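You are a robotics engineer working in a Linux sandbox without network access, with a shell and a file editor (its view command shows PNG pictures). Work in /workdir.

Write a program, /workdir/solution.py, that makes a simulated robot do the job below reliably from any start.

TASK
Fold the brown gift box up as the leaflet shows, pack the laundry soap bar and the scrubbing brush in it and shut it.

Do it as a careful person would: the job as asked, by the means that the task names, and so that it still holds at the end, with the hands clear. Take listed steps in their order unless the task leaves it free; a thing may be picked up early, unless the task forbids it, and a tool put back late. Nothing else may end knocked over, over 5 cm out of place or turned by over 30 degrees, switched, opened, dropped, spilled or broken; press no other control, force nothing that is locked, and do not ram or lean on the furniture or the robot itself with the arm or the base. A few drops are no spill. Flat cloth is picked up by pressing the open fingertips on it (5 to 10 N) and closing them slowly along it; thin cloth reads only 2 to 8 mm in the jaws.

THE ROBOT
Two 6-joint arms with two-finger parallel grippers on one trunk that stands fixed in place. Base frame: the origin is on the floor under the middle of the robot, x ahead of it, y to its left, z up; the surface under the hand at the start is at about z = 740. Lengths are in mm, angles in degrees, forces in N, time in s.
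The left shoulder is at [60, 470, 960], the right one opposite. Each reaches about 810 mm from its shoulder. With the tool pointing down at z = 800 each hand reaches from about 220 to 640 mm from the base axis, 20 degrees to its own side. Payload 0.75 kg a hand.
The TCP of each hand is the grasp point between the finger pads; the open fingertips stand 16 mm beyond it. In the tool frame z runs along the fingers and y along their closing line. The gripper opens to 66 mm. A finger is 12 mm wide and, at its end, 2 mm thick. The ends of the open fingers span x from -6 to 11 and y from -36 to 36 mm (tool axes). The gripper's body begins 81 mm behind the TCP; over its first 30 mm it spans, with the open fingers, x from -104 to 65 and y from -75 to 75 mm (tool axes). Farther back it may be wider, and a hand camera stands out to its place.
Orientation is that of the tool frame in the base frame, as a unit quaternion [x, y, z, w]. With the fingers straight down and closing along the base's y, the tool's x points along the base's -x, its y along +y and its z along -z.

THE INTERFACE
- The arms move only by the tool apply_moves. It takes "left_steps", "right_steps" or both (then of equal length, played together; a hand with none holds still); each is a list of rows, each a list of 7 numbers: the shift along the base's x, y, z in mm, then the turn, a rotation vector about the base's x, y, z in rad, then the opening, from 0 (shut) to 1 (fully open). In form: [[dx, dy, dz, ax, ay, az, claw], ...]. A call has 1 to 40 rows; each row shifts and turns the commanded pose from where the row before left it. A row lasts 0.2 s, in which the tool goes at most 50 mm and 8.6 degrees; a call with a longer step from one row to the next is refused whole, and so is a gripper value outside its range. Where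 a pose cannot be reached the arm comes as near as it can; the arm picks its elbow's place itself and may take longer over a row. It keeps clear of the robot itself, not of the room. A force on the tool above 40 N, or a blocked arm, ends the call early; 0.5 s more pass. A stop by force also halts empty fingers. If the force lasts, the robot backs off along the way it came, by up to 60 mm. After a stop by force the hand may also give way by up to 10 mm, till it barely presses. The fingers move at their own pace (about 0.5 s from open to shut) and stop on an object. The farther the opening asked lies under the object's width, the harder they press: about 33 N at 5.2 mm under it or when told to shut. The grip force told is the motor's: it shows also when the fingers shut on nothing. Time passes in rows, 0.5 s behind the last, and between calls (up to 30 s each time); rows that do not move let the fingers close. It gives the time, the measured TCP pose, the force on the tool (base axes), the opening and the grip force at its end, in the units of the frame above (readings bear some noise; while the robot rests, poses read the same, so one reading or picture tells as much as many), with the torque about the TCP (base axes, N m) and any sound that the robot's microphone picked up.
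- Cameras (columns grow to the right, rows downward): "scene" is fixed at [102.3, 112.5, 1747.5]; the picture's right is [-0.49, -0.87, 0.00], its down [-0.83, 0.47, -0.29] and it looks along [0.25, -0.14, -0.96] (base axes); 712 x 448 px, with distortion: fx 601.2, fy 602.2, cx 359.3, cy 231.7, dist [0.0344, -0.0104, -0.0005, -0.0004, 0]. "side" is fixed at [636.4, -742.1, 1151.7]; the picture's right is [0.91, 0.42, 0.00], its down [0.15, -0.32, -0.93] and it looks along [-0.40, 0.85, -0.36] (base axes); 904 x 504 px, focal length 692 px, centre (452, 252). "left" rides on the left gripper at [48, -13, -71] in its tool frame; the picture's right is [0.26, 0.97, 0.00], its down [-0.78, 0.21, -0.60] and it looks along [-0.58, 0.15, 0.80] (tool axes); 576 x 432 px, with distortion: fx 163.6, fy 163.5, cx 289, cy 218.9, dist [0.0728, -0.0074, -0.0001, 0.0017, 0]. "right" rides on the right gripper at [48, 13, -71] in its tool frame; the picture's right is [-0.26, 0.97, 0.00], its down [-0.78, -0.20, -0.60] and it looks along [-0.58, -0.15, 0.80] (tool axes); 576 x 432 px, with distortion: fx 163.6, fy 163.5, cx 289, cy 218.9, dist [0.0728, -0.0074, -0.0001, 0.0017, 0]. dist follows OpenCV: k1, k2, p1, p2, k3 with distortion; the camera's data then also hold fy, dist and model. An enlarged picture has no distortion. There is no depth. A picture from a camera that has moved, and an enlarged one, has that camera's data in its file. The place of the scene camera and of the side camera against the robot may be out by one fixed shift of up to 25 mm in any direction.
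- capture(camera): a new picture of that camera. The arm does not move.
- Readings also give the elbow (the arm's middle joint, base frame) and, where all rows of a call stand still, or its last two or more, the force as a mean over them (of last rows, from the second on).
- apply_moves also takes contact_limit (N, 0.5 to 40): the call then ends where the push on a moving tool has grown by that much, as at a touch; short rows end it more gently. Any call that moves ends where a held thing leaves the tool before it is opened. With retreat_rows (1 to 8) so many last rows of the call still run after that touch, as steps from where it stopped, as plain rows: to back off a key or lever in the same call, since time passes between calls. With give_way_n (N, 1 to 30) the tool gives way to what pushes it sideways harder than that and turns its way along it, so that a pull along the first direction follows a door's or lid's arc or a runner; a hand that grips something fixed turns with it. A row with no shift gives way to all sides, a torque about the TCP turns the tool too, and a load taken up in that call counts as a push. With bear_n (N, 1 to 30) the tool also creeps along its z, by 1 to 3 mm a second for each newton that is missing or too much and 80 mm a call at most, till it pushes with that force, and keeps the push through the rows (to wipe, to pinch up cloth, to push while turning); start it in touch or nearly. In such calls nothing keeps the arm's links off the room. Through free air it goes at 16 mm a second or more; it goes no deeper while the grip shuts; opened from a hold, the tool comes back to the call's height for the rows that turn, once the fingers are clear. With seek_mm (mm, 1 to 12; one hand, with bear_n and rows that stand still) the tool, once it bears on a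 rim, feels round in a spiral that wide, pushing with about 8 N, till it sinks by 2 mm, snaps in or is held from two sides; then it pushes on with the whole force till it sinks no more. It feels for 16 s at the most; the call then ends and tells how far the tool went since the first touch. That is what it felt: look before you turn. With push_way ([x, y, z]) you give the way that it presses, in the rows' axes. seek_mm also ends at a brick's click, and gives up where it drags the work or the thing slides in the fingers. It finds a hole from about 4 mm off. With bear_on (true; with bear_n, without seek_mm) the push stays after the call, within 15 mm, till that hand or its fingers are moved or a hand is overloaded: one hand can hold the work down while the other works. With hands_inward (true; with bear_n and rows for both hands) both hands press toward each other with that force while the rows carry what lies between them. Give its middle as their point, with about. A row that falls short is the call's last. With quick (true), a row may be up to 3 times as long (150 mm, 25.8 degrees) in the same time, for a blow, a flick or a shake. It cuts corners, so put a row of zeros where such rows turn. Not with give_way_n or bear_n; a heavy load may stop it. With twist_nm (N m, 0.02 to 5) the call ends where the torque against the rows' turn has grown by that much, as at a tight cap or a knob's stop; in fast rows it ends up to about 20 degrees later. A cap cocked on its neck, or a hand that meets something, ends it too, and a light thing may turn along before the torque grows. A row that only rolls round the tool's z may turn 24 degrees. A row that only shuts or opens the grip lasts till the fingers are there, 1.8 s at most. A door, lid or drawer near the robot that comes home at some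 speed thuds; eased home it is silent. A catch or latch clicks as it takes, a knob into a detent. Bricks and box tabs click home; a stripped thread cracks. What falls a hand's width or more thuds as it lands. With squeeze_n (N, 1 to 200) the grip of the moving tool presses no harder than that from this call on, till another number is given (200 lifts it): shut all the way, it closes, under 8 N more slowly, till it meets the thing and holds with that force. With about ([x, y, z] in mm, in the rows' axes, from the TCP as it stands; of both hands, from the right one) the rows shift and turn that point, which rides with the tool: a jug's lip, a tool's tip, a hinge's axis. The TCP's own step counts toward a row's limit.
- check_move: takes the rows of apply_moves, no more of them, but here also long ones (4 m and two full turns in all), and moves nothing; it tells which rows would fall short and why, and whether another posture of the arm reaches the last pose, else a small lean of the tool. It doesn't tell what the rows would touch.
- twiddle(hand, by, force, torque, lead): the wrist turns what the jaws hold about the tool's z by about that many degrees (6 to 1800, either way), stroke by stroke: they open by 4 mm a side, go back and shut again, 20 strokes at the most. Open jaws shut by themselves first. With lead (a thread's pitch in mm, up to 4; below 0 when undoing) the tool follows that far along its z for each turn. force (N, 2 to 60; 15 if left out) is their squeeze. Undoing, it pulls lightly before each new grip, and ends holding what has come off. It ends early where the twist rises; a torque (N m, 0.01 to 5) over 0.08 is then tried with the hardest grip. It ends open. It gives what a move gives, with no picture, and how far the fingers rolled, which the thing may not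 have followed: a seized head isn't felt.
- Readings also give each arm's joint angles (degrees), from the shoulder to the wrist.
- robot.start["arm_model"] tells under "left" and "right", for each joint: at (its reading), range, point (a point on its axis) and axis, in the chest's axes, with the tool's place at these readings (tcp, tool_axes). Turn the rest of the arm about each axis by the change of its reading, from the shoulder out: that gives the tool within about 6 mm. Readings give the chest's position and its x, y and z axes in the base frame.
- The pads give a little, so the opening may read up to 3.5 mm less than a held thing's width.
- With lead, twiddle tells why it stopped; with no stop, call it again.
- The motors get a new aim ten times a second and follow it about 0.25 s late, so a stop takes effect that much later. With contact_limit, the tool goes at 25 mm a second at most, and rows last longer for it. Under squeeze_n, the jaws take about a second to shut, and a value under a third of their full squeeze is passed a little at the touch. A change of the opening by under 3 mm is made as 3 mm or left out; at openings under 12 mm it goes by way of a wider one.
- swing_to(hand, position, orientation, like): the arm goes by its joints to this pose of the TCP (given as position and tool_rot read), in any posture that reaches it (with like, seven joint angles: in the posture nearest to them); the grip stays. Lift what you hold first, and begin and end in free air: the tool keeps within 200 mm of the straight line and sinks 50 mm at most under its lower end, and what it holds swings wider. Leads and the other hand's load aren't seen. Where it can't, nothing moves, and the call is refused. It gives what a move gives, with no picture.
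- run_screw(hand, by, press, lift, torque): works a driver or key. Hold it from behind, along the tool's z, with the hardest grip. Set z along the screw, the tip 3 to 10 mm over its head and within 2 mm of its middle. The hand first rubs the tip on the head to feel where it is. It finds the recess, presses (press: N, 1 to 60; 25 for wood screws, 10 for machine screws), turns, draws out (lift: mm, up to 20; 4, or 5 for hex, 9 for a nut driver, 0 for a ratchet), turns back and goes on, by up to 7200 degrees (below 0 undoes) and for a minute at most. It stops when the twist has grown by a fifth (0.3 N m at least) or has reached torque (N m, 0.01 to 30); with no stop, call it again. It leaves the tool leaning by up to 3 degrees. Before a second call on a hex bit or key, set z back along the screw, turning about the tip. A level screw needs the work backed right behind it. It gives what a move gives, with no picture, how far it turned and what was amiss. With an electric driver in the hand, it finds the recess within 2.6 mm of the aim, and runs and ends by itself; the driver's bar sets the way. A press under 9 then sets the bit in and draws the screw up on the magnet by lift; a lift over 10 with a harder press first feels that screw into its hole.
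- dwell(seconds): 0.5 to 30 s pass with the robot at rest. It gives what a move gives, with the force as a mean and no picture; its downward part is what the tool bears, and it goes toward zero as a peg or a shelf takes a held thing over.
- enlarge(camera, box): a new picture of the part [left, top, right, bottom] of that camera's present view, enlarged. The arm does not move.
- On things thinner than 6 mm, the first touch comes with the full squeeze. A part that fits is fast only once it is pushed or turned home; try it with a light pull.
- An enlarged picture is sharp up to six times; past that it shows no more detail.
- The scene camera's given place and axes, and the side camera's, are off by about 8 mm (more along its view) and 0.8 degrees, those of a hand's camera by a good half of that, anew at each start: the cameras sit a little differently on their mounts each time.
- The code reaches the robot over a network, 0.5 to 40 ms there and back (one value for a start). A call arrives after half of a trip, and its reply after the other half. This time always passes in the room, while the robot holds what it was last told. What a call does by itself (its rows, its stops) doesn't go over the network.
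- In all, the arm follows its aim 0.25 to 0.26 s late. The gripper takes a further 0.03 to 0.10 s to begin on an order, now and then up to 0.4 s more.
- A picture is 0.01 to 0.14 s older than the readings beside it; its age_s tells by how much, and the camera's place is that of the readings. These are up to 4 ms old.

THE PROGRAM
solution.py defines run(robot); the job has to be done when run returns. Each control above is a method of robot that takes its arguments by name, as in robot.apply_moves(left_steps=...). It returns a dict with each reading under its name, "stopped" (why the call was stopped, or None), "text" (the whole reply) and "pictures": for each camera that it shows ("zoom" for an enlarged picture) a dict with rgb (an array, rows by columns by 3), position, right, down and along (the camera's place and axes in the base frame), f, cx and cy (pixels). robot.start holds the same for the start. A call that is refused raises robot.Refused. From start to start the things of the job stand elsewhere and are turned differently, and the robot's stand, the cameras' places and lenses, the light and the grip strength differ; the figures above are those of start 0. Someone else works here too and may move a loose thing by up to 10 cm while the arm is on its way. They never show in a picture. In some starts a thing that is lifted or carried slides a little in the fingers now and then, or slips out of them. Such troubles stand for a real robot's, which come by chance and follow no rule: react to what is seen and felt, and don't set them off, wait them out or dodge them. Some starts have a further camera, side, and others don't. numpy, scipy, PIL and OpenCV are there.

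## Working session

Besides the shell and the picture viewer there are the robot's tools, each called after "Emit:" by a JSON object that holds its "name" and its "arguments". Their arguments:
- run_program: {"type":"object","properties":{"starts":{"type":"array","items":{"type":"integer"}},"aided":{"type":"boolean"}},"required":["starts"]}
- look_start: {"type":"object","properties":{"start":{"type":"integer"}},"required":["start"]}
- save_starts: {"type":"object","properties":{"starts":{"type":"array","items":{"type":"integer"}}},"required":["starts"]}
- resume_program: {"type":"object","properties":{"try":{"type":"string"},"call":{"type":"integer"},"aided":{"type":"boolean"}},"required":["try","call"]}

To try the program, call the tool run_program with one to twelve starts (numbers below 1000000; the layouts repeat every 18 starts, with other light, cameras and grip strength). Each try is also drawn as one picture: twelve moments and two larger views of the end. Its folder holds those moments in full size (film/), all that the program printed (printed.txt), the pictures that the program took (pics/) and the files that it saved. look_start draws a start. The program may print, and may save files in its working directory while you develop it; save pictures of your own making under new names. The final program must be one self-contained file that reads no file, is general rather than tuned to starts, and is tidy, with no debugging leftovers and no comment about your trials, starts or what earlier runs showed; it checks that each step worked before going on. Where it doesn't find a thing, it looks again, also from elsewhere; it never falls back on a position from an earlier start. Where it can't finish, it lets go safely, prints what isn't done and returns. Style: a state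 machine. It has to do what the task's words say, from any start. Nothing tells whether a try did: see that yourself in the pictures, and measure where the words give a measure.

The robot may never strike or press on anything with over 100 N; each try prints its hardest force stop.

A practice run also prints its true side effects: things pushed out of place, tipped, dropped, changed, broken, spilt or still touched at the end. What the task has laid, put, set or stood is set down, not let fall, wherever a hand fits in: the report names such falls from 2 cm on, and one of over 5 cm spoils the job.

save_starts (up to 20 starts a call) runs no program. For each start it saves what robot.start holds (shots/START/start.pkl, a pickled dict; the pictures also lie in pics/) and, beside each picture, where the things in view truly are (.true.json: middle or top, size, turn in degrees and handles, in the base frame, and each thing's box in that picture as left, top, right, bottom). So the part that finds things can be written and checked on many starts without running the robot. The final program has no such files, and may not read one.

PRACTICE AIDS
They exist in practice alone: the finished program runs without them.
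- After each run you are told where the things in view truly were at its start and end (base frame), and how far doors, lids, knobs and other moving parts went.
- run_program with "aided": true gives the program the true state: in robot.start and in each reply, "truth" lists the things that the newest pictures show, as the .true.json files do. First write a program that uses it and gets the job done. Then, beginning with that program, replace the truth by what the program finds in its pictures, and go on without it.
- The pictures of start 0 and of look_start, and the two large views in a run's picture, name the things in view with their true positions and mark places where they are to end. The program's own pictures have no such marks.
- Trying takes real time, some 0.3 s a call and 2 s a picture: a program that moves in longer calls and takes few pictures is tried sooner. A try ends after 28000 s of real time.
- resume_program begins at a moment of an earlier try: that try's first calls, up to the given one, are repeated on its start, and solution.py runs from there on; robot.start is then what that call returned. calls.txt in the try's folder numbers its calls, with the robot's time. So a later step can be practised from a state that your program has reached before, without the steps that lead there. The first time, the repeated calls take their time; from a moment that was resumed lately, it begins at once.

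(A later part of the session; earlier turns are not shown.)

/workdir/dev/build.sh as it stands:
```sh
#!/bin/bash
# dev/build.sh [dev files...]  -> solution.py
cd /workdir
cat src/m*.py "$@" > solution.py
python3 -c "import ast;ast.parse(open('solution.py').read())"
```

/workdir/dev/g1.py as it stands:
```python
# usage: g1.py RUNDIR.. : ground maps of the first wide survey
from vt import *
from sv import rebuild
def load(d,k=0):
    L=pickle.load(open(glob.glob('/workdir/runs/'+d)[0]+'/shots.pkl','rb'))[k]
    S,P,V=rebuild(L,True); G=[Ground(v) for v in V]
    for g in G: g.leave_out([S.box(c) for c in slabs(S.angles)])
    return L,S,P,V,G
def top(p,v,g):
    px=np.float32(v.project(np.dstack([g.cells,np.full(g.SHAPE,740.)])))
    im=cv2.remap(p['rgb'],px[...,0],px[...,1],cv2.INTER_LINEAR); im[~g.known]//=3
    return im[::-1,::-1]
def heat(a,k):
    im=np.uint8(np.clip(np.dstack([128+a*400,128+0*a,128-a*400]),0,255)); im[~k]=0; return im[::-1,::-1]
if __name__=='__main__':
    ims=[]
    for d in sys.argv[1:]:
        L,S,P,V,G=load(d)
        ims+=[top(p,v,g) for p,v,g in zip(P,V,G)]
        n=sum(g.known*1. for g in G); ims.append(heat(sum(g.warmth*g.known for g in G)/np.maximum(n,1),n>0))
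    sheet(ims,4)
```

```bash
sleep 20; pgrep -af dry3; cat /tmp/a.txt /tmp/b.txt | tr -d '\000' | grep -av '^The box' | sed 's/^Not done: \([^;]*\);.*Last/ND \1/' | cut -c1-600
```

```text
corner 632,-363 (np.int64(-708), np.int64(-364))
1 137s Park-so(624,-288,18)0 Fetch-br(540,-108,123)1 Park-br(576,-224,25)2 Nrs0 Frs1 [C 457,30,27 1] Nls0 Fls2 Tlfe2 Trbe2 [C 435,30,144 1] Trfe2 Srs0 Tlbe2 Sls1 Niw1 Rfw1 [C 435,-60,0 1] Riw2 Nlf0 Nllw1 Nrlw3 Flf3 [C 322,30,-99 0] Frlw1 Fllw3 Rbw2 Psb1 Pb1 [C 368,90,-144 0] Sl1
corner 631,-371 (np.int64(-708), np.int64(16))
2 138s Park-br(640,-288,17)0 Fetch-so(544,-76,165)1 Park-so(656,-192,-5)2 Nls0 Nrs0 [D 420,40,59 0] Frs0 Fls1 Trbe2 Tlfe2 Tlbe3 Sls0 [C 458,60,162 0] Trfe2 Srs1 Niw1 Rfw1 [C 413,-30,9 2] Riw2 Nlf0 Nrlw1 Frlw3 Flf3 [C 548,-60,45 0] Nllw1 Fllw2 [C 390,30,-18 1] Rbw2 Pb0 Psb2 Sl1
corner 690,-430 (np.int64(-792), np.int64(-208))
9 121s Park-so(688,-304,15)2 Nrs0 Frs1 Nls1 Fls2 Tlbe4 [C 345,90,54 0] Trbe2 Tlfe2 Sls0 [C 368,0,-18 1] Trfe2 Srs1 [C 480,-60,18 1] Niw1 Rfw1 [C 436,-60,-0 0] Riw2 Nlf0 Nllw1 Nrlw3 Flf3 [C 322,60,-108 0] Fllw1 Frlw2 Rbw2 Psb3 Fetch-br(580,-172,123)3 Pb4 [C 323,60,-153 0] Sl1
corner 195,-559 (np.int64(-564), np.int64(652))
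6 92s Nrs2 Frs2 [C 390,60,72 2] Nls2 Fls1 Trbe2 Tlfe3 Trfe4 Srs0 [C 435,30,-9 1] Tlbe2 Sls1 Niw2 Rfw0 Riw3 Nlf0 Nllw1 [C 457,-120,27 0] Nrlw1 Frlw1 Flf1 [C 501,-120,9 0] Fllw3 [C 345,0,-27 0] Rbw1 Pb0 Psb1 Sl1
45,0,-27 0] Rbw1 Pb0 Psb1 Sl1
corner 622,-368 (np.int64(-700), np.int64(-332))
13 102s Park-so(624,-288,18)0 Nls0 Fls2 [C 435,90,-162 1] Nrs0 Frs3 Trbe2 Tlfe3 [C 367,60,153 1] Tlbe2 Sls1 Trfe3 [C 413,30,-153 1] Srs1 Niw0 Rfw1 Riw1 [C 413,270,162 0] Nlf2 Flf1 Nllw3 Fllw3 [C 345,270,-153 0] Nrlw1 Frlw2 [C 390,0,-144 0] Rbw1 Psb0 Pb1 Sl1
corner 619,-371 (np.int64(-700), np.int64(-252))
14 110s Fetch-so(566,-65,78)1 Park-so(624,-288,18)2 Fetch-br(520,-17,36)2 Park-br(656,-192,25)2 Nrs0 Frs1 [C 457,30,27 1] Nls0 Fls2 Tlfe2 Trbe2 [C 435,30,144 1] Trfe2 Srs0 Tlbe2 Sls1 Niw1 Rfw1 [C 435,-60,0 1] Riw2 Nlf0 Nllw1 Nrlw3 Flf3 [C 322,30,-99 0] Frlw1 Fllw3 Rbw2 Psb1 [C 345,30,-153 0] Pb3 Sl1
corner 617,-362 (np.int64(-692), np.int64(-80))
17 133s Park-so(624,-288,18)0 Park-br(656,-192,-5)2 Nls0 Nrs0 Frs2 Fls3 [C 435,0,0 0] Tlfe2 Tlbe2 Sls1 Trfe4 [C 367,30,36 0] Trbe2 Srs0 Niw1 Rfw0 Riw3 Nrlw1 [C 548,-90,36 0] Nlf1 Frlw1 Nllw1 Flf1 Fllw2 [C 390,0,-36 0] Rbw1 Psb0 Pb3 Sl1
corner 184,-600 (np.int64(-600), np.int64(660))
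8 112s Nrs1 Frs3 [C 412,30,63 2] Nls2 Fls1 Trbe2 Tlfe2 Tlbe3 Sls0 [C 367,30,-27 1] Trfe2 Srs1 Niw1 Rfw1 Riw2 Nlf0 Nllw1 [C 323,-180,-36 0] Fllw1 Flf2 Nrlw3 Frlw3 [C 323,-30,-36 0] Rbw1 Pb0 Psb0 Sl2
```

```bash
cd /workdir
dev/build.sh dev/harness.py
```

```text
(no output)
```

Emit:
{"name": "run_program", "arguments": {"starts": [0,1,3,8,11,12,14,17], "aided": true}}

```text
start 0: the program ran to its end; ended at 1120 s after 807 calls; force stops 0; side effects: none; picture: runs/068_start0/film.png
truly, at the start (base frame, mm): brown gift box middle [335.0, 76.0, 741.0], turned -25.0 degrees; laundry soap bar middle [299.0, -271.0, 754.0], turned 88.0 degrees; brown gift box inside top [335.0, 78.0, 743.0], turned -25.0 degrees; scrubbing brush middle [428.0, -247.0, 755.0], turned -18.0 degrees; brown gift box back wall middle [380.0, 172.0, 741.0], turned to -0.0 degrees (shut 90.0, open 0.0); brown gift box left side middle [226.0, 128.0, 741.0], turned to -0.0 degrees (shut 90.0, open 0.0); brown gift box right side middle [443.0, 25.0, 741.0], turned to -0.0 degrees (shut 90.0, open 0.0); brown gift box front wall middle [290.0, -19.0, 741.0], turned to -0.0 degrees (shut 90.0, open 0.0); brown gift box left back ear middle [270.0, 220.0, 741.0], turned to 0.0 degrees (shut 90.0, open 0.0); brown gift box right back ear middle [487.0, 118.0, 741.0], turned to 0.0 degrees (shut 90.0, open 0.0); brown gift box wall top middle [276.0, -48.0, 741.0], turned to -0.0 degrees (shut 90.0, open 0.0); brown gift box left front ear middle [182.0, 35.0, 741.0], turned to -0.0 degrees (shut 90.0, open 0.0); brown gift box lid middle [422.0, 262.0, 741.0], turned to 0.0 degrees (shut 90.0, open 0.0); brown gift box right front ear middle [399.0, -68.0, 741.0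], turned to -0.0 degrees (shut 90.0, open 0.0); brown gift box inner wall middle [263.0, -76.0, 741.0], turned to -0.0 degrees (shut 90.0, open 0.0); brown gift box left lid wing middle [325.0, 311.0, 741.0], turned to 0.0 degrees (shut 90.0, open 0.0)
truly, at the end (base frame, mm): brown gift box middle [347.0, -67.0, 741.0], turned -108.0 degrees; laundry soap bar middle [329.0, -95.0, 757.0], turned 160.0 degrees; brown gift box inside top [348.0, -68.0, 743.0], turned -108.0 degrees; scrubbing brush middle [357.0, -31.0, 758.0], turned 159.0 degrees; brown gift box right lid wing middle [392.0, -173.0, 855.0], turned to 91.2 degrees (shut 90.0, open 0.0); brown gift box left front ear middle [296.0, 14.0, 769.0], turned to 89.6 degrees (shut 90.0, open 0.0); brown gift box wall top middle [277.0, -44.0, 798.0], turned to 92.9 degrees (shut 90.0, open 0.0); brown gift box left lid wing middle [447.0, -9.0, 855.0], turned to 89.5 degrees (shut 90.0, open 0.0); brown gift box lid flap middle [420.0, -92.0, 949.0], turned to 6.0 degrees (shut 90.0, open 0.0); brown gift box left side middle [375.0, 19.0, 770.0], turned to 91.3 degrees (shut 90.0, open 0.0); brown gift box front wall middle [274.0, -43.0, 770.0], turned to 89.5 degrees (shut 90.0, open 0.0); brown gift box inner wall middle [280.0, -45.0, 770.0], turned to 86.4 degrees (shut 90.0, open 0.0); brown gift box right side middle [318.0, -154.0, 770.0], turned to 89.6 degrees (shut 90.0, open 0.0); brown gift box lid middle [440.0, -98.0, 856.0], turned to 50.9 degrees (shut 90.0, open 0.0); brown gift box left back ear middle [432.0, -30.0, 769.0], turned to 97.7 degrees (shut 90.0, open 0.0); brown gift box right back ear middle [393.0, -148.0, 770.0], turned to 96.7 degrees (shut 90.0, open 0.0)
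truly, parts that move: brown gift box back wall turns from 90 (shut) to 0 (open) degrees: -0 at the start, -5.7 to 90.6 on the way, 51 at the end; brown gift box left side turns from 90 (shut) to 0 (open) degrees: -0 at the start, -0 to 160.4 on the way, 91.3 at the end; brown gift box right side turns from 90 (shut) to 0 (open) degrees: -0 at the start, -0 to 158.9 on the way, 89.6 at the end; brown gift box front wall turns from 90 (shut) to 0 (open) degrees: -0 at the start, -1.4 to 90.6 on the way, 89.5 at the end; brown gift box left back ear turns from 90 (shut) to 0 (open) degrees: 0 at the start, -75 to 172 on the way, 97.7 at the end; brown gift box right back ear turns from 90 (shut) to 0 (open) degrees: 0 at the start, -70.4 to 172 on the way, 96.7 at the end; brown gift box wall top turns from 90 (shut) to 0 (open) degrees: -0 at the start, -0.1 to 98.2 on the way, 92.9 at the end; brown gift box left front ear turns from 90 (shut) to 0 (open) degrees: -0 at the start, -75.1 to 172 on the way, 89.6 at the end

start 1: the program ran to its end; ended at 774 s after 566 calls; force stops 0; side effects: gift box roll is still touched; gift box inner is still touched; picture: runs/068_start1/film.png
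truly, at the start (base frame, mm): brown gift box middle [353.0, 105.0, 741.0], turned 32.0 degrees; laundry soap bar middle [486.0, -139.0, 754.0], turned 98.0 degrees; brown gift box inside top [352.0, 107.0, 743.0], turned 32.0 degrees; scrubbing brush middle [595.0, -107.0, 755.0], turned -58.0 degrees; brown gift box left front ear middle [305.0, -45.0, 741.0], turned to -0.0 degrees (shut 90.0, open 0.0); brown gift box inner wall middle [442.0, -37.0, 741.0], turned to -0.0 degrees (shut 90.0, open 0.0); brown gift box wall top middle [425.0, -11.0, 741.0], turned to -0.0 degrees (shut 90.0, open 0.0); brown gift box front wall middle [408.0, 16.0, 741.0], turned to -0.0 degrees (shut 90.0, open 0.0); brown gift box back wall middle [297.0, 195.0, 741.0], turned to -0.0 degrees (shut 90.0, open 0.0); brown gift box left back ear middle [196.0, 129.0, 741.0], turned to 0.0 degrees (shut 90.0, open 0.0); brown gift box left side middle [251.0, 42.0, 741.0], turned to -0.0 degrees (shut 90.0, open 0.0); brown gift box right back ear middle [400.0, 256.0, 741.0], turned to 0.0 degrees (shut 90.0, open 0.0); brown gift box right side middle [454.0, 169.0, 741.0], turned to -0.0 degrees (shut 90.0, open 0.0); brown gift box lid middle [244.0, 280.0, 741.0], turned to 0.0 degrees (shut 90.0, open 0.0); brown gift box left lid wing middle [150.0, 225.0, 741.0], turned to 0.0 degrees (shut 90.0, open 0.0); brown gift box right lid wing middle [334.0, 340.0, 741.0], turned to 0.0 degrees (shut 90.0, open 0.0)
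truly, at the end (base frame, mm): brown gift box middle [427.0, -34.0, 744.0], turned 8.0 degrees; laundry soap bar middle [639.0, -285.0, 754.0], turned 17.0 degrees; brown gift box inside top [427.0, -32.0, 745.0], turned 8.0 degrees; scrubbing brush middle [595.0, -107.0, 755.0], turned -58.0 degrees; brown gift box right front ear middle [501.0, -98.0, 776.0], turned to 89.5 degrees (shut 90.0, open 0.0); brown gift box front wall middle [440.0, -130.0, 767.0], turned to 44.9 degrees (shut 90.0, open 0.0); brown gift box wall top middle [443.0, -149.0, 791.0], turned to 35.6 degrees (shut 90.0, open 0.0); brown gift box inner wall middle [439.0, -123.0, 803.0], turned to 78.9 degrees (shut 90.0, open 0.0); brown gift box back wall middle [413.0, 70.0, 742.0], turned to 1.4 degrees (shut 90.0, open 0.0); brown gift box left front ear middle [370.0, -116.0, 779.0], turned to 87.9 degrees (shut 90.0, open 0.0); brown gift box left back ear middle [351.0, 30.0, 775.0], turned to 91.3 degrees (shut 90.0, open 0.0); brown gift box right side middle [520.0, -21.0, 772.0], turned to 85.4 degrees (shut 90.0, open 0.0); brown gift box right back ear middle [482.0, 44.0, 773.0], turned to 96.8 degrees (shut 90.0, open 0.0); brown gift box lid middle [400.0, 169.0, 742.0], turned to 0.2 degrees (shut 90.0, open 0.0); brown gift box right lid wing middle [507.0, 187.0, 742.0], turned to 0.3 degrees (shut 90.0, open 0.0); brown gift box left lid wing middle [292.0, 158.0, 742.0], turned to 0.1 degrees (shut 90.0, open 0.0)
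truly, parts that move: brown gift box left front ear turns from 90 (shut) to 0 (open) degrees: -0 at the start, -52.1 to 172 on the way, 87.9 at the end; brown gift box inner wall turns from 90 (shut) to 0 (open) degrees: -0 at the start, -0.1 to 122.7 on the way, 78.9 at the end; brown gift box wall top turns from 90 (shut) to 0 (open) degrees: -0 at the start, -0 to 69.9 on the way, 35.6 at the end; brown gift box front wall turns from 90 (shut) to 0 (open) degrees: -0 at the start, -0.1 to 92.1 on the way, 44.9 at the end; brown gift box back wall turns from 90 (shut) to 0 (open) degrees: -0 at the start, -1.2 to 2.2 on the way, 1.4 at the end; brown gift box left back ear turns from 90 (shut) to 0 (open) degrees: 0 at the start, -58 to 172 on the way, 91.3 at the end; brown gift box left side turns from 90 (shut) to 0 (open) degrees: -0 at the start, -0 to 155 on the way, 80.8 at the end; brown gift box right back ear turns from 90 (shut) to 0 (open) degrees: 0 at the start, -74 to 172 on the way, 96.8 at the end

start 3: the program ran to its end; ended at 1177 s after 806 calls; force stops 1, the hardest at 48 N; side effects: gift box roll is still touched; gift box inner is still touched; gift brush does not stay where it was left; gift box does not stay where it was left; picture: runs/068_start3/film.png
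truly, at the start (base frame, mm): brown gift box middle [429.0, 33.0, 741.0], turned -4.0 degrees; laundry soap bar middle [600.0, -265.0, 754.0], turned 159.0 degrees; brown gift box inside top [429.0, 34.0, 743.0], turned -4.0 degrees; scrubbing brush middle [469.0, -245.0, 755.0], turned -35.0 degrees; brown gift box left side middle [309.0, 41.0, 741.0], turned to 0.0 degrees (shut 90.0, open 0.0); brown gift box left back ear middle [315.0, 143.0, 741.0], turned to 0.0 degrees (shut 90.0, open 0.0); brown gift box back wall middle [435.0, 138.0, 741.0], turned to -0.0 degrees (shut 90.0, open 0.0); brown gift box left front ear middle [302.0, -62.0, 741.0], turned to -0.0 degrees (shut 90.0, open 0.0); brown gift box left lid wing middle [334.0, 248.0, 741.0], turned to 0.0 degrees (shut 90.0, open 0.0); brown gift box front wall middle [422.0, -72.0, 741.0], turned to -0.0 degrees (shut 90.0, open 0.0); brown gift box lid middle [442.0, 238.0, 741.0], turned to 0.0 degrees (shut 90.0, open 0.0); brown gift box wall top middle [420.0, -104.0, 741.0], turned to -0.0 degrees (shut 90.0, open 0.0); brown gift box right side middle [548.0, 25.0, 741.0], turned to -0.0 degrees (shut 90.0, open 0.0); brown gift box right back ear middle [555.0, 127.0, 741.0], turned to 0.0 degrees (shut 90.0, open 0.0); brown gift box inner wall middle [418.0, -135.0, 741.0], turned to -0.0 degrees (shut 90.0, open 0.0); brown gift box right front ear middle [542.0, -77.0, 741.0], turned to -0.0 degrees (shut 90.0, open 0.0)
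truly, at the end (base frame, mm): brown gift box middle [274.0, -149.0, 862.0], turned -51.0 degrees; laundry soap bar middle [314.0, -159.0, 847.0], turned -129.0 degrees; brown gift box inside top [275.0, -147.0, 862.0], turned -51.0 degrees; scrubbing brush middle [276.0, -107.0, 860.0], turned -123.0 degrees; brown gift box wall top middle [288.0, -162.0, 954.0], turned to 72.5 degrees (shut 90.0, open 0.0); brown gift box lid flap middle [411.0, -65.0, 961.0], turned to 30.8 degrees (shut 90.0, open 0.0); brown gift box front wall middle [266.0, -176.0, 939.0], turned to 89.7 degrees (shut 90.0, open 0.0); brown gift box inner wall middle [270.0, -171.0, 935.0], turned to 106.5 degrees (shut 90.0, open 0.0); brown gift box right front ear middle [306.0, -222.0, 924.0], turned to 89.6 degrees (shut 90.0, open 0.0); brown gift box left front ear middle [229.0, -128.0, 949.0], turned to 89.6 degrees (shut 90.0, open 0.0); brown gift box lid middle [378.0, -68.0, 874.0], turned to 56.7 degrees (shut 90.0, open 0.0); brown gift box left lid wing middle [313.0, -16.0, 904.0], turned to 93.8 degrees (shut 90.0, open 0.0); brown gift box right side middle [350.0, -207.0, 860.0], turned to 89.1 degrees (shut 90.0, open 0.0); brown gift box left side middle [238.0, -68.0, 898.0], turned to 91.3 degrees (shut 90.0, open 0.0); brown gift box right lid wing middle [418.0, -146.0, 868.0], turned to 92.7 degrees (shut 90.0, open 0.0); brown gift box right back ear middle [360.0, -147.0, 808.0], turned to 87.5 degrees (shut 90.0, open 0.0)
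truly, parts that move: brown gift box left side turns from 90 (shut) to 0 (open) degrees: 0 at the start, 0 to 161.1 on the way, 91.3 at the end; brown gift box left back ear turns from 90 (shut) to 0 (open) degrees: 0 at the start, -77.6 to 172 on the way, 99 at the end; brown gift box back wall turns from 90 (shut) to 0 (open) degrees: -0 at the start, -1.8 to 90.5 on the way, 67.3 at the end; brown gift box left front ear turns from 90 (shut) to 0 (open) degrees: -0 at the start, -77.7 to 172 on the way, 89.6 at the end; brown gift box left lid wing turns from 90 (shut) to 0 (open) degrees: 0 at the start, 0 to 172 on the way, 93.8 at the end; brown gift box front wall turns from 90 (shut) to 0 (open) degrees: -0 at the start, -0.1 to 91 on the way, 89.7 at the end; brown gift box lid turns from 90 (shut) to 0 (open) degrees: 0 at the start, -0.7 to 87.9 on the way, 56.7 at the end; brown gift box wall top turns from 90 (shut) to 0 (open) degrees: -0 at the start, -0.1 to 87.2 on the way, 72.5 at the end

start 8: the program ran to its end; ended at 933 s after 706 calls; force stops 2, the hardest at 50 N; side effects: none; picture: runs/068_start8/film.png
truly, at the start (base frame, mm): brown gift box middle [372.0, -11.0, 741.0], turned -12.0 degrees; laundry soap bar middle [309.0, -364.0, 754.0], turned -177.0 degrees; brown gift box inside top [372.0, -9.0, 743.0], turned -12.0 degrees; scrubbing brush middle [487.0, -254.0, 755.0], turned -123.0 degrees; brown gift box left side middle [254.0, 15.0, 741.0], turned to 0.0 degrees (shut 90.0, open 0.0); brown gift box left front ear middle [233.0, -86.0, 741.0], turned to -0.0 degrees (shut 90.0, open 0.0); brown gift box left back ear middle [276.0, 115.0, 741.0], turned to 0.0 degrees (shut 90.0, open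 0.0); brown gift box front wall middle [350.0, -114.0, 741.0], turned to -0.0 degrees (shut 90.0, open 0.0); brown gift box back wall middle [394.0, 92.0, 741.0], turned to -0.0 degrees (shut 90.0, open 0.0); brown gift box wall top middle [343.0, -145.0, 741.0], turned to -0.0 degrees (shut 90.0, open 0.0); brown gift box inner wall middle [337.0, -175.0, 741.0], turned to -0.0 degrees (shut 90.0, open 0.0); brown gift box right side middle [489.0, -36.0, 741.0], turned to -0.0 degrees (shut 90.0, open 0.0); brown gift box left lid wing middle [309.0, 216.0, 741.0], turned to 0.0 degrees (shut 90.0, open 0.0); brown gift box right front ear middle [468.0, -136.0, 741.0], turned to -0.0 degrees (shut 90.0, open 0.0); brown gift box lid middle [415.0, 190.0, 741.0], turned to 0.0 degrees (shut 90.0, open 0.0); brown gift box right back ear middle [511.0, 65.0, 741.0], turned to 0.0 degrees (shut 90.0, open 0.0)
truly, at the end (base frame, mm): brown gift box middle [335.0, -87.0, 741.0], turned -33.0 degrees; laundry soap bar middle [366.0, -97.0, 757.0], turned -120.0 degrees; brown gift box inside top [336.0, -85.0, 743.0], turned -33.0 degrees; scrubbing brush middle [308.0, -59.0, 758.0], turned -120.0 degrees; brown gift box wall top middle [295.0, -149.0, 799.0], turned to 87.7 degrees (shut 90.0, open 0.0); brown gift box left back ear middle [322.0, 9.0, 770.0], turned to 89.8 degrees (shut 90.0, open 0.0); brown gift box left lid wing middle [264.0, -36.0, 773.0], turned to 90.1 degrees (shut 90.0, open 0.0); brown gift box left side middle [258.0, -37.0, 770.0], turned to 89.7 degrees (shut 90.0, open 0.0); brown gift box front wall middle [293.0, -151.0, 770.0], turned to 89.5 degrees (shut 90.0, open 0.0); brown gift box inner wall middle [297.0, -145.0, 771.0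], turned to 91.6 degrees (shut 90.0, open 0.0); brown gift box lid flap middle [300.0, -141.0, 768.0], turned to 85.2 degrees (shut 90.0, open 0.0); brown gift box left front ear middle [243.0, -115.0, 770.0], turned to 89.6 degrees (shut 90.0, open 0.0); brown gift box right front ear middle [347.0, -182.0, 770.0], turned to 89.6 degrees (shut 90.0, open 0.0); brown gift box back wall middle [377.0, -21.0, 770.0], turned to 88.0 degrees (shut 90.0, open 0.0); brown gift box lid middle [339.0, -81.0, 795.0], turned to 94.6 degrees (shut 90.0, open 0.0); brown gift box right lid wing middle [409.0, -129.0, 773.0], turned to 93.7 degrees (shut 90.0, open 0.0)
truly, parts that move: brown gift box left side turns from 90 (shut) to 0 (open) degrees: 0 at the start, 0 to 160.6 on the way, 89.7 at the end; brown gift box left front ear turns from 90 (shut) to 0 (open) degrees: -0 at the start, -75.7 to 172 on the way, 89.6 at the end; brown gift box left back ear turns from 90 (shut) to 0 (open) degrees: 0 at the start, -75.6 to 172 on the way, 89.8 at the end; brown gift box front wall turns from 90 (shut) to 0 (open) degrees: -0 at the start, -0.1 to 90.8 on the way, 89.5 at the end; brown gift box back wall turns from 90 (shut) to 0 (open) degrees: -0 at the start, -1.1 to 90.5 on the way, 88 at the end; brown gift box wall top turns from 90 (shut) to 0 (open) degrees: -0 at the start, -0.4 to 88 on the way, 87.7 at the end; brown gift box inner wall turns from 90 (shut) to 0 (open) degrees: -0 at the start, -0 to 110 on the way, 91.6 at the end; brown gift box right side turns from 90 (shut) to 0 (open) degrees: -0 at the start, -0 to 157.4 on the way, 89.7 at the end

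start 11: the program ran to its end; ended at 1109 s after 768 calls; force stops 0; side effects: none; picture: runs/068_start11/film.png
truly, at the start (base frame, mm): brown gift box middle [323.0, 115.0, 741.0], turned -170.0 degrees; laundry soap bar middle [389.0, -311.0, 754.0], turned 79.0 degrees; brown gift box inside top [323.0, 113.0, 743.0], turned -170.0 degrees; scrubbing brush middle [521.0, -266.0, 755.0], turned 75.0 degrees; brown gift box lid flap middle [374.0, -182.0, 741.0], turned to 0.0 degrees (shut 90.0, open 0.0); brown gift box front wall middle [305.0, 218.0, 741.0], turned to -0.0 degrees (shut 90.0, open 0.0); brown gift box left side middle [441.0, 135.0, 741.0], turned to 0.0 degrees (shut 90.0, open 0.0); brown gift box back wall middle [341.0, 11.0, 741.0], turned to -0.0 degrees (shut 90.0, open 0.0); brown gift box wall top middle [299.0, 250.0, 741.0], turned to -0.0 degrees (shut 90.0, open 0.0); brown gift box right side middle [204.0, 94.0, 741.0], turned to 0.0 degrees (shut 90.0, open 0.0); brown gift box left front ear middle [423.0, 236.0, 741.0], turned to -0.0 degrees (shut 90.0, open 0.0); brown gift box lid middle [358.0, -88.0, 741.0], turned to 0.0 degrees (shut 90.0, open 0.0); brown gift box inner wall middle [294.0, 281.0, 741.0], turned to -0.0 degrees (shut 90.0, open 0.0); brown gift box right front ear middle [187.0, 195.0, 741.0], turned to -0.0 degrees (shut 90.0, open 0.0); brown gift box left back ear middle [459.0, 34.0, 741.0], turned to 0.0 degrees (shut 90.0, open 0.0); brown gift box left lid wing middle [466.0, -72.0, 741.0], turned to 0.0 degrees (shut 90.0, open 0.0)
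truly, at the end (base frame, mm): brown gift box middle [346.0, 0.0, 741.0], turned -153.0 degrees; laundry soap bar middle [321.0, -14.0, 757.0], turned -65.0 degrees; brown gift box inside top [347.0, -1.0, 743.0], turned -153.0 degrees; scrubbing brush middle [382.0, 12.0, 758.0], turned -64.0 degrees; brown gift box wall top middle [313.0, 66.0, 799.0], turned to 80.0 degrees (shut 90.0, open 0.0); brown gift box right back ear middle [324.0, -93.0, 770.0], turned to 89.7 degrees (shut 90.0, open 0.0); brown gift box right lid wing middle [271.0, -43.0, 773.0], turned to 90.7 degrees (shut 90.0, open 0.0); brown gift box right side middle [264.0, -41.0, 770.0], turned to 89.7 degrees (shut 90.0, open 0.0); brown gift box front wall middle [311.0, 69.0, 770.0], turned to 89.6 degrees (shut 90.0, open 0.0); brown gift box inner wall middle [315.0, 63.0, 772.0], turned to 99.2 degrees (shut 90.0, open 0.0); brown gift box right front ear middle [257.0, 38.0, 770.0], turned to 89.6 degrees (shut 90.0, open 0.0); brown gift box lid flap middle [317.0, 58.0, 768.0], turned to 85.1 degrees (shut 90.0, open 0.0); brown gift box left front ear middle [369.0, 94.0, 770.0], turned to 89.6 degrees (shut 90.0, open 0.0); brown gift box lid middle [349.0, -6.0, 795.0], turned to 94.7 degrees (shut 90.0, open 0.0); brown gift box back wall middle [381.0, -69.0, 770.0], turned to 87.9 degrees (shut 90.0, open 0.0); brown gift box left back ear middle [435.0, -37.0, 770.0], turned to 89.6 degrees (shut 90.0, open 0.0)
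truly, parts that move: brown gift box lid flap turns from 90 (shut) to 0 (open) degrees: 0 at the start, 0 to 106.3 on the way, 85.1 at the end; brown gift box front wall turns from 90 (shut) to 0 (open) degrees: -0 at the start, -0.1 to 90.6 on the way, 89.6 at the end; brown gift box left side turns from 90 (shut) to 0 (open) degrees: 0 at the start, 0 to 160.8 on the way, 89.7 at the end; brown gift box back wall turns from 90 (shut) to 0 (open) degrees: -0 at the start, -1.1 to 90.5 on the way, 87.9 at the end; brown gift box wall top turns from 90 (shut) to 0 (open) degrees: -0 at the start, -0 to 98.2 on the way, 80 at the end; brown gift box right side turns from 90 (shut) to 0 (open) degrees: 0 at the start, 0 to 158.8 on the way, 89.7 at the end; brown gift box left front ear turns from 90 (shut) to 0 (open) degrees: -0 at the start, -76.3 to 172 on the way, 89.6 at the end; brown gift box lid turns from 90 (shut) to 0 (open) degrees: 0 at the start, -1.2 to 94.7 on the way, 94.7 at the end

start 12: the program ran to its end; ended at 802 s after 544 calls; force stops 0; side effects: gift box front is still touched; gift box inner is still touched; gift box lid is still touched; gift box left dust is still touched; gift box right side is still touched; picture: runs/068_start12/film.png
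truly, at the start (base frame, mm): brown gift box middle [440.0, 101.0, 741.0], turned -1.0 degrees; laundry soap bar middle [421.0, -251.0, 754.0], turned -123.0 degrees; brown gift box inside top [440.0, 103.0, 743.0], turned -1.0 degrees; scrubbing brush middle [598.0, -252.0, 755.0], turned 65.0 degrees; brown gift box inner wall middle [437.0, -67.0, 741.0], turned to -0.0 degrees (shut 90.0, open 0.0); brown gift box left side middle [320.0, 104.0, 741.0], turned to 0.0 degrees (shut 90.0, open 0.0); brown gift box left back ear middle [323.0, 206.0, 741.0], turned to 0.0 degrees (shut 90.0, open 0.0); brown gift box wall top middle [437.0, -36.0, 741.0], turned to -0.0 degrees (shut 90.0, open 0.0); brown gift box left front ear middle [318.0, 1.0, 741.0], turned to -0.0 degrees (shut 90.0, open 0.0); brown gift box back wall middle [443.0, 207.0, 741.0], turned to -0.0 degrees (shut 90.0, open 0.0); brown gift box front wall middle [438.0, -4.0, 741.0], turned to -0.0 degrees (shut 90.0, open 0.0); brown gift box left lid wing middle [336.0, 312.0, 741.0], turned to 0.0 degrees (shut 90.0, open 0.0); brown gift box right front ear middle [558.0, -4.0, 741.0], turned to -0.0 degrees (shut 90.0, open 0.0); brown gift box lid middle [445.0, 306.0, 741.0], turned to 0.0 degrees (shut 90.0, open 0.0); brown gift box right side middle [560.0, 99.0, 741.0], turned to -0.0 degrees (shut 90.0, open 0.0); brown gift box right back ear middle [562.0, 201.0, 741.0], turned to 0.0 degrees (shut 90.0, open 0.0)
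truly, at the end (base frame, mm): brown gift box middle [206.0, -133.0, 958.0], turned -1.0 degrees; laundry soap bar middle [421.0, -251.0, 754.0], turned -123.0 degrees; brown gift box inside top [204.0, -133.0, 959.0], turned -1.0 degrees; scrubbing brush middle [598.0, -252.0, 755.0], turned 65.0 degrees; brown gift box right front ear middle [250.0, -212.0, 1003.0], turned to 90.0 degrees (shut 90.0, open 0.0); brown gift box lid flap middle [251.0, 139.0, 926.0], turned to 0.0 degrees (shut 90.0, open 0.0); brown gift box lid middle [217.0, 53.0, 951.0], turned to -8.4 degrees (shut 90.0, open 0.0); brown gift box inner wall middle [208.0, -211.0, 955.0], turned to 120.3 degrees (shut 90.0, open 0.0); brown gift box front wall middle [213.0, -214.0, 952.0], turned to 90.4 degrees (shut 90.0, open 0.0); brown gift box wall top middle [191.0, -225.0, 969.0], turned to 59.1 degrees (shut 90.0, open 0.0); brown gift box right side middle [241.0, -147.0, 1047.0], turned to 87.9 degrees (shut 90.0, open 0.0); brown gift box right lid wing middle [284.0, 56.0, 1037.0], turned to 1.1 degrees (shut 90.0, open 0.0); brown gift box left front ear middle [176.0, -211.0, 903.0], turned to 90.0 degrees (shut 90.0, open 0.0); brown gift box left lid wing middle [151.0, 58.0, 865.0], turned to 5.4 degrees (shut 90.0, open 0.0); brown gift box right back ear middle [197.0, -85.0, 1044.0], turned to 95.4 degrees (shut 90.0, open 0.0); brown gift box back wall middle [185.0, -38.0, 975.0], turned to -45.4 degrees (shut 90.0, open 0.0)
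truly, parts that move: brown gift box inner wall turns from 90 (shut) to 0 (open) degrees: -0 at the start, -0 to 121.3 on the way, 120.3 at the end; brown gift box left side turns from 90 (shut) to 0 (open) degrees: 0 at the start, 0 to 161.3 on the way, 91.5 at the end; brown gift box left back ear turns from 90 (shut) to 0 (open) degrees: 0 at the start, -78.2 to 172 on the way, 91.7 at the end; brown gift box wall top turns from 90 (shut) to 0 (open) degrees: -0 at the start, -0.1 to 75.4 on the way, 59.1 at the end; brown gift box left front ear turns from 90 (shut) to 0 (open) degrees: -0 at the start, -78.2 to 172 on the way, 90 at the end; brown gift box back wall turns from 90 (shut) to 0 (open) degrees: -0 at the start, -45.4 to 2.1 on the way, -45.4 at the end; brown gift box front wall turns from 90 (shut) to 0 (open) degrees: -0 at the start, -0.2 to 91 on the way, 90.4 at the end; brown gift box left lid wing turns from 90 (shut) to 0 (open) degrees: 0 at the start, 0 to 5.4 on the way, 5.4 at the end

start 14: the program ran to its end; ended at 1163 s after 850 calls; force stops 0; side effects: none; picture: runs/068_start14/film.png
truly, at the start (base frame, mm): brown gift box middle [313.0, 175.0, 741.0], turned 18.0 degrees; laundry soap bar middle [611.0, -104.0, 754.0], turned 79.0 degrees; brown gift box inside top [313.0, 177.0, 743.0], turned 18.0 degrees; scrubbing brush middle [538.0, 77.0, 755.0], turned 39.0 degrees; brown gift box right side middle [428.0, 212.0, 741.0], turned to -0.0 degrees (shut 90.0, open 0.0); brown gift box back wall middle [281.0, 275.0, 741.0], turned to -0.0 degrees (shut 90.0, open 0.0); brown gift box right back ear middle [396.0, 310.0, 741.0], turned to 0.0 degrees (shut 90.0, open 0.0); brown gift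 box front wall middle [346.0, 75.0, 741.0], turned to -0.0 degrees (shut 90.0, open 0.0); brown gift box right front ear middle [459.0, 115.0, 741.0], turned to -0.0 degrees (shut 90.0, open 0.0); brown gift box left side middle [199.0, 138.0, 741.0], turned to 0.0 degrees (shut 90.0, open 0.0); brown gift box lid middle [250.0, 371.0, 741.0], turned to 0.0 degrees (shut 90.0, open 0.0); brown gift box wall top middle [356.0, 45.0, 741.0], turned to -0.0 degrees (shut 90.0, open 0.0); brown gift box right lid wing middle [352.0, 407.0, 741.0], turned to 0.0 degrees (shut 90.0, open 0.0); brown gift box left back ear middle [167.0, 236.0, 741.0], turned to 0.0 degrees (shut 90.0, open 0.0); brown gift box inner wall middle [365.0, 15.0, 741.0], turned to -0.0 degrees (shut 90.0, open 0.0); brown gift box left front ear middle [231.0, 41.0, 741.0], turned to -0.0 degrees (shut 90.0, open 0.0)
truly, at the end (base frame, mm): brown gift box middle [378.0, 40.0, 741.0], turned -12.0 degrees; laundry soap bar middle [418.0, 32.0, 757.0], turned 74.0 degrees; brown gift box inside top [379.0, 42.0, 743.0], turned -12.0 degrees; scrubbing brush middle [352.0, 43.0, 758.0], turned -102.0 degrees; brown gift box left back ear middle [333.0, 125.0, 770.0], turned to 89.5 degrees (shut 90.0, open 0.0); brown gift box wall top middle [362.0, -31.0, 799.0], turned to 88.4 degrees (shut 90.0, open 0.0); brown gift box left front ear middle [302.0, -18.0, 770.0], turned to 89.6 degrees (shut 90.0, open 0.0); brown gift box left lid wing middle [294.0, 64.0, 773.0], turned to 88.2 degrees (shut 90.0, open 0.0); brown gift box left side middle [289.0, 60.0, 770.0], turned to 89.7 degrees (shut 90.0, open 0.0); brown gift box front wall middle [362.0, -35.0, 770.0], turned to 89.5 degrees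 (shut 90.0, open 0.0); brown gift box inner wall middle [363.0, -28.0, 771.0], turned to 90.9 degrees (shut 90.0, open 0.0); brown gift box back wall middle [395.0, 116.0, 770.0], turned to 88.0 degrees (shut 90.0, open 0.0); brown gift box lid flap middle [364.0, -23.0, 768.0], turned to 85.1 degrees (shut 90.0, open 0.0); brown gift box lid middle [380.0, 47.0, 795.0], turned to 94.7 degrees (shut 90.0, open 0.0); brown gift box right front ear middle [423.0, -45.0, 770.0], turned to 89.6 degrees (shut 90.0, open 0.0); brown gift box right back ear middle [455.0, 99.0, 770.0], turned to 89.6 degrees (shut 90.0, open 0.0)
truly, parts that move: brown gift box right side turns from 90 (shut) to 0 (open) degrees: -0 at the start, -0 to 148.5 on the way, 89.7 at the end; brown gift box back wall turns from 90 (shut) to 0 (open) degrees: -0 at the start, -1.4 to 90.5 on the way, 88 at the end; brown gift box right back ear turns from 90 (shut) to 0 (open) degrees: 0 at the start, -26.3 to 172 on the way, 89.6 at the end; brown gift box front wall turns from 90 (shut) to 0 (open) degrees: -0 at the start, -0.1 to 90.8 on the way, 89.5 at the end; brown gift box right front ear turns from 90 (shut) to 0 (open) degrees: -0 at the start, -26.1 to 172 on the way, 89.6 at the end; brown gift box left side turns from 90 (shut) to 0 (open) degrees: 0 at the start, 0 to 159.3 on the way, 89.7 at the end; brown gift box lid turns from 90 (shut) to 0 (open) degrees: 0 at the start, -0.5 to 94.7 on the way, 94.7 at the end; brown gift box wall top turns from 90 (shut) to 0 (open) degrees: -0 at the start, -0 to 94.2 on the way, 88.4 at the end

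start 17: the program ran to its end; ended at 296 s after 187 calls; force stops 0; side effects: none; picture: runs/068_start17/film.png
truly, at the start (base frame, mm): brown gift box middle [349.0, 199.0, 741.0], turned 74.0 degrees; laundry soap bar middle [448.0, -23.0, 754.0], turned -142.0 degrees; brown gift box inside top [348.0, 199.0, 743.0], turned 74.0 degrees; scrubbing brush middle [604.0, -97.0, 755.0], turned -167.0 degrees; brown gift box right side middle [383.0, 314.0, 741.0], turned to -0.0 degrees (shut 90.0, open 0.0); brown gift box back wall middle [248.0, 228.0, 741.0], turned to -0.0 degrees (shut 90.0, open 0.0); brown gift box right back ear middle [284.0, 342.0, 741.0], turned to 0.0 degrees (shut 90.0, open 0.0); brown gift box front wall middle [451.0, 169.0, 741.0], turned to -0.0 degrees (shut 90.0, open 0.0); brown gift box right front ear middle [481.0, 285.0, 741.0], turned to -0.0 degrees (shut 90.0, open 0.0); brown gift box left side middle [316.0, 83.0, 741.0], turned to 0.0 degrees (shut 90.0, open 0.0); brown gift box wall top middle [481.0, 161.0, 741.0], turned to -0.0 degrees (shut 90.0, open 0.0); brown gift box left back ear middle [218.0, 112.0, 741.0], turned to 0.0 degrees (shut 90.0, open 0.0); brown gift box lid middle [152.0, 256.0, 741.0], turned to -0.0 degrees (shut 90.0, open 0.0); brown gift box right lid wing middle [179.0, 361.0, 741.0], turned to 0.0 degrees (shut 90.0, open 0.0); brown gift box inner wall middle [511.0, 152.0, 741.0], turned to -0.0 degrees (shut 90.0, open 0.0); brown gift box left front ear middle [415.0, 55.0, 741.0], turned to -0.0 degrees (shut 90.0, open 0.0)
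truly, at the end (base frame, mm): brown gift box middle [416.0, 181.0, 742.0], turned 109.0 degrees; laundry soap bar middle [448.0, -23.0, 754.0], turned -142.0 degrees; brown gift box inside top [415.0, 181.0, 743.0], turned 109.0 degrees; scrubbing brush middle [661.0, -160.0, 755.0], turned -168.0 degrees; brown gift box left back ear middle [361.0, 45.0, 769.0], turned to -36.2 degrees (shut 90.0, open 0.0); brown gift box left lid wing middle [255.0, 10.0, 742.0], turned to 1.0 degrees (shut 90.0, open 0.0); brown gift box right back ear middle [287.0, 255.0, 767.0], turned to -33.4 degrees (shut 90.0, open 0.0); brown gift box lid middle [222.0, 114.0, 741.0], turned to 0.0 degrees (shut 90.0, open 0.0); brown gift box right side middle [385.0, 272.0, 770.0], turned to 81.6 degrees (shut 90.0, open 0.0); brown gift box left side middle [447.0, 93.0, 770.0], turned to 86.4 degrees (shut 90.0, open 0.0); brown gift box back wall middle [317.0, 147.0, 742.0], turned to -0.0 degrees (shut 90.0, open 0.0); brown gift box lid flap middle [132.0, 83.0, 741.0], turned to -0.0 degrees (shut 90.0, open 0.0); brown gift box right lid wing middle [183.0, 216.0, 742.0], turned to 0.0 degrees (shut 90.0, open 0.0); brown gift box right front ear middle [463.0, 268.0, 774.0], turned to 91.9 degrees (shut 90.0, open 0.0); brown gift box left front ear middle [544.0, 109.0, 769.0], turned to -36.2 degrees (shut 90.0, open 0.0); brown gift box front wall middle [516.0, 216.0, 742.0], turned to 0.0 degrees (shut 90.0, open 0.0)
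truly, parts that move: brown gift box right side turns from 90 (shut) to 0 (open) degrees: -0 at the start, -0 to 159.1 on the way, 81.6 at the end; brown gift box back wall turns from 90 (shut) to 0 (open) degrees: -0 at the start, -0 to 0.6 on the way, -0 at the end; brown gift box right back ear turns from 90 (shut) to 0 (open) degrees: 0 at the start, -70.8 to 0 on the way, -33.4 at the end; brown gift box front wall turns from 90 (shut) to 0 (open) degrees: -0 at the start, -0 to 0.1 on the way, 0 at the end; brown gift box right front ear turns from 90 (shut) to 0 (open) degrees: -0 at the start, -70.9 to 172 on the way, 91.9 at the end; brown gift box left side turns from 90 (shut) to 0 (open) degrees: 0 at the start, 0 to 160.5 on the way, 86.4 at the end; brown gift box wall top turns from 90 (shut) to 0 (open) degrees: -0 at the start, -0 to -0 on the way, -0 at the end; brown gift box left back ear turns from 90 (shut) to 0 (open) degrees: 0 at the start, -75.2 to 0 on the way, -36.2 at the end
```

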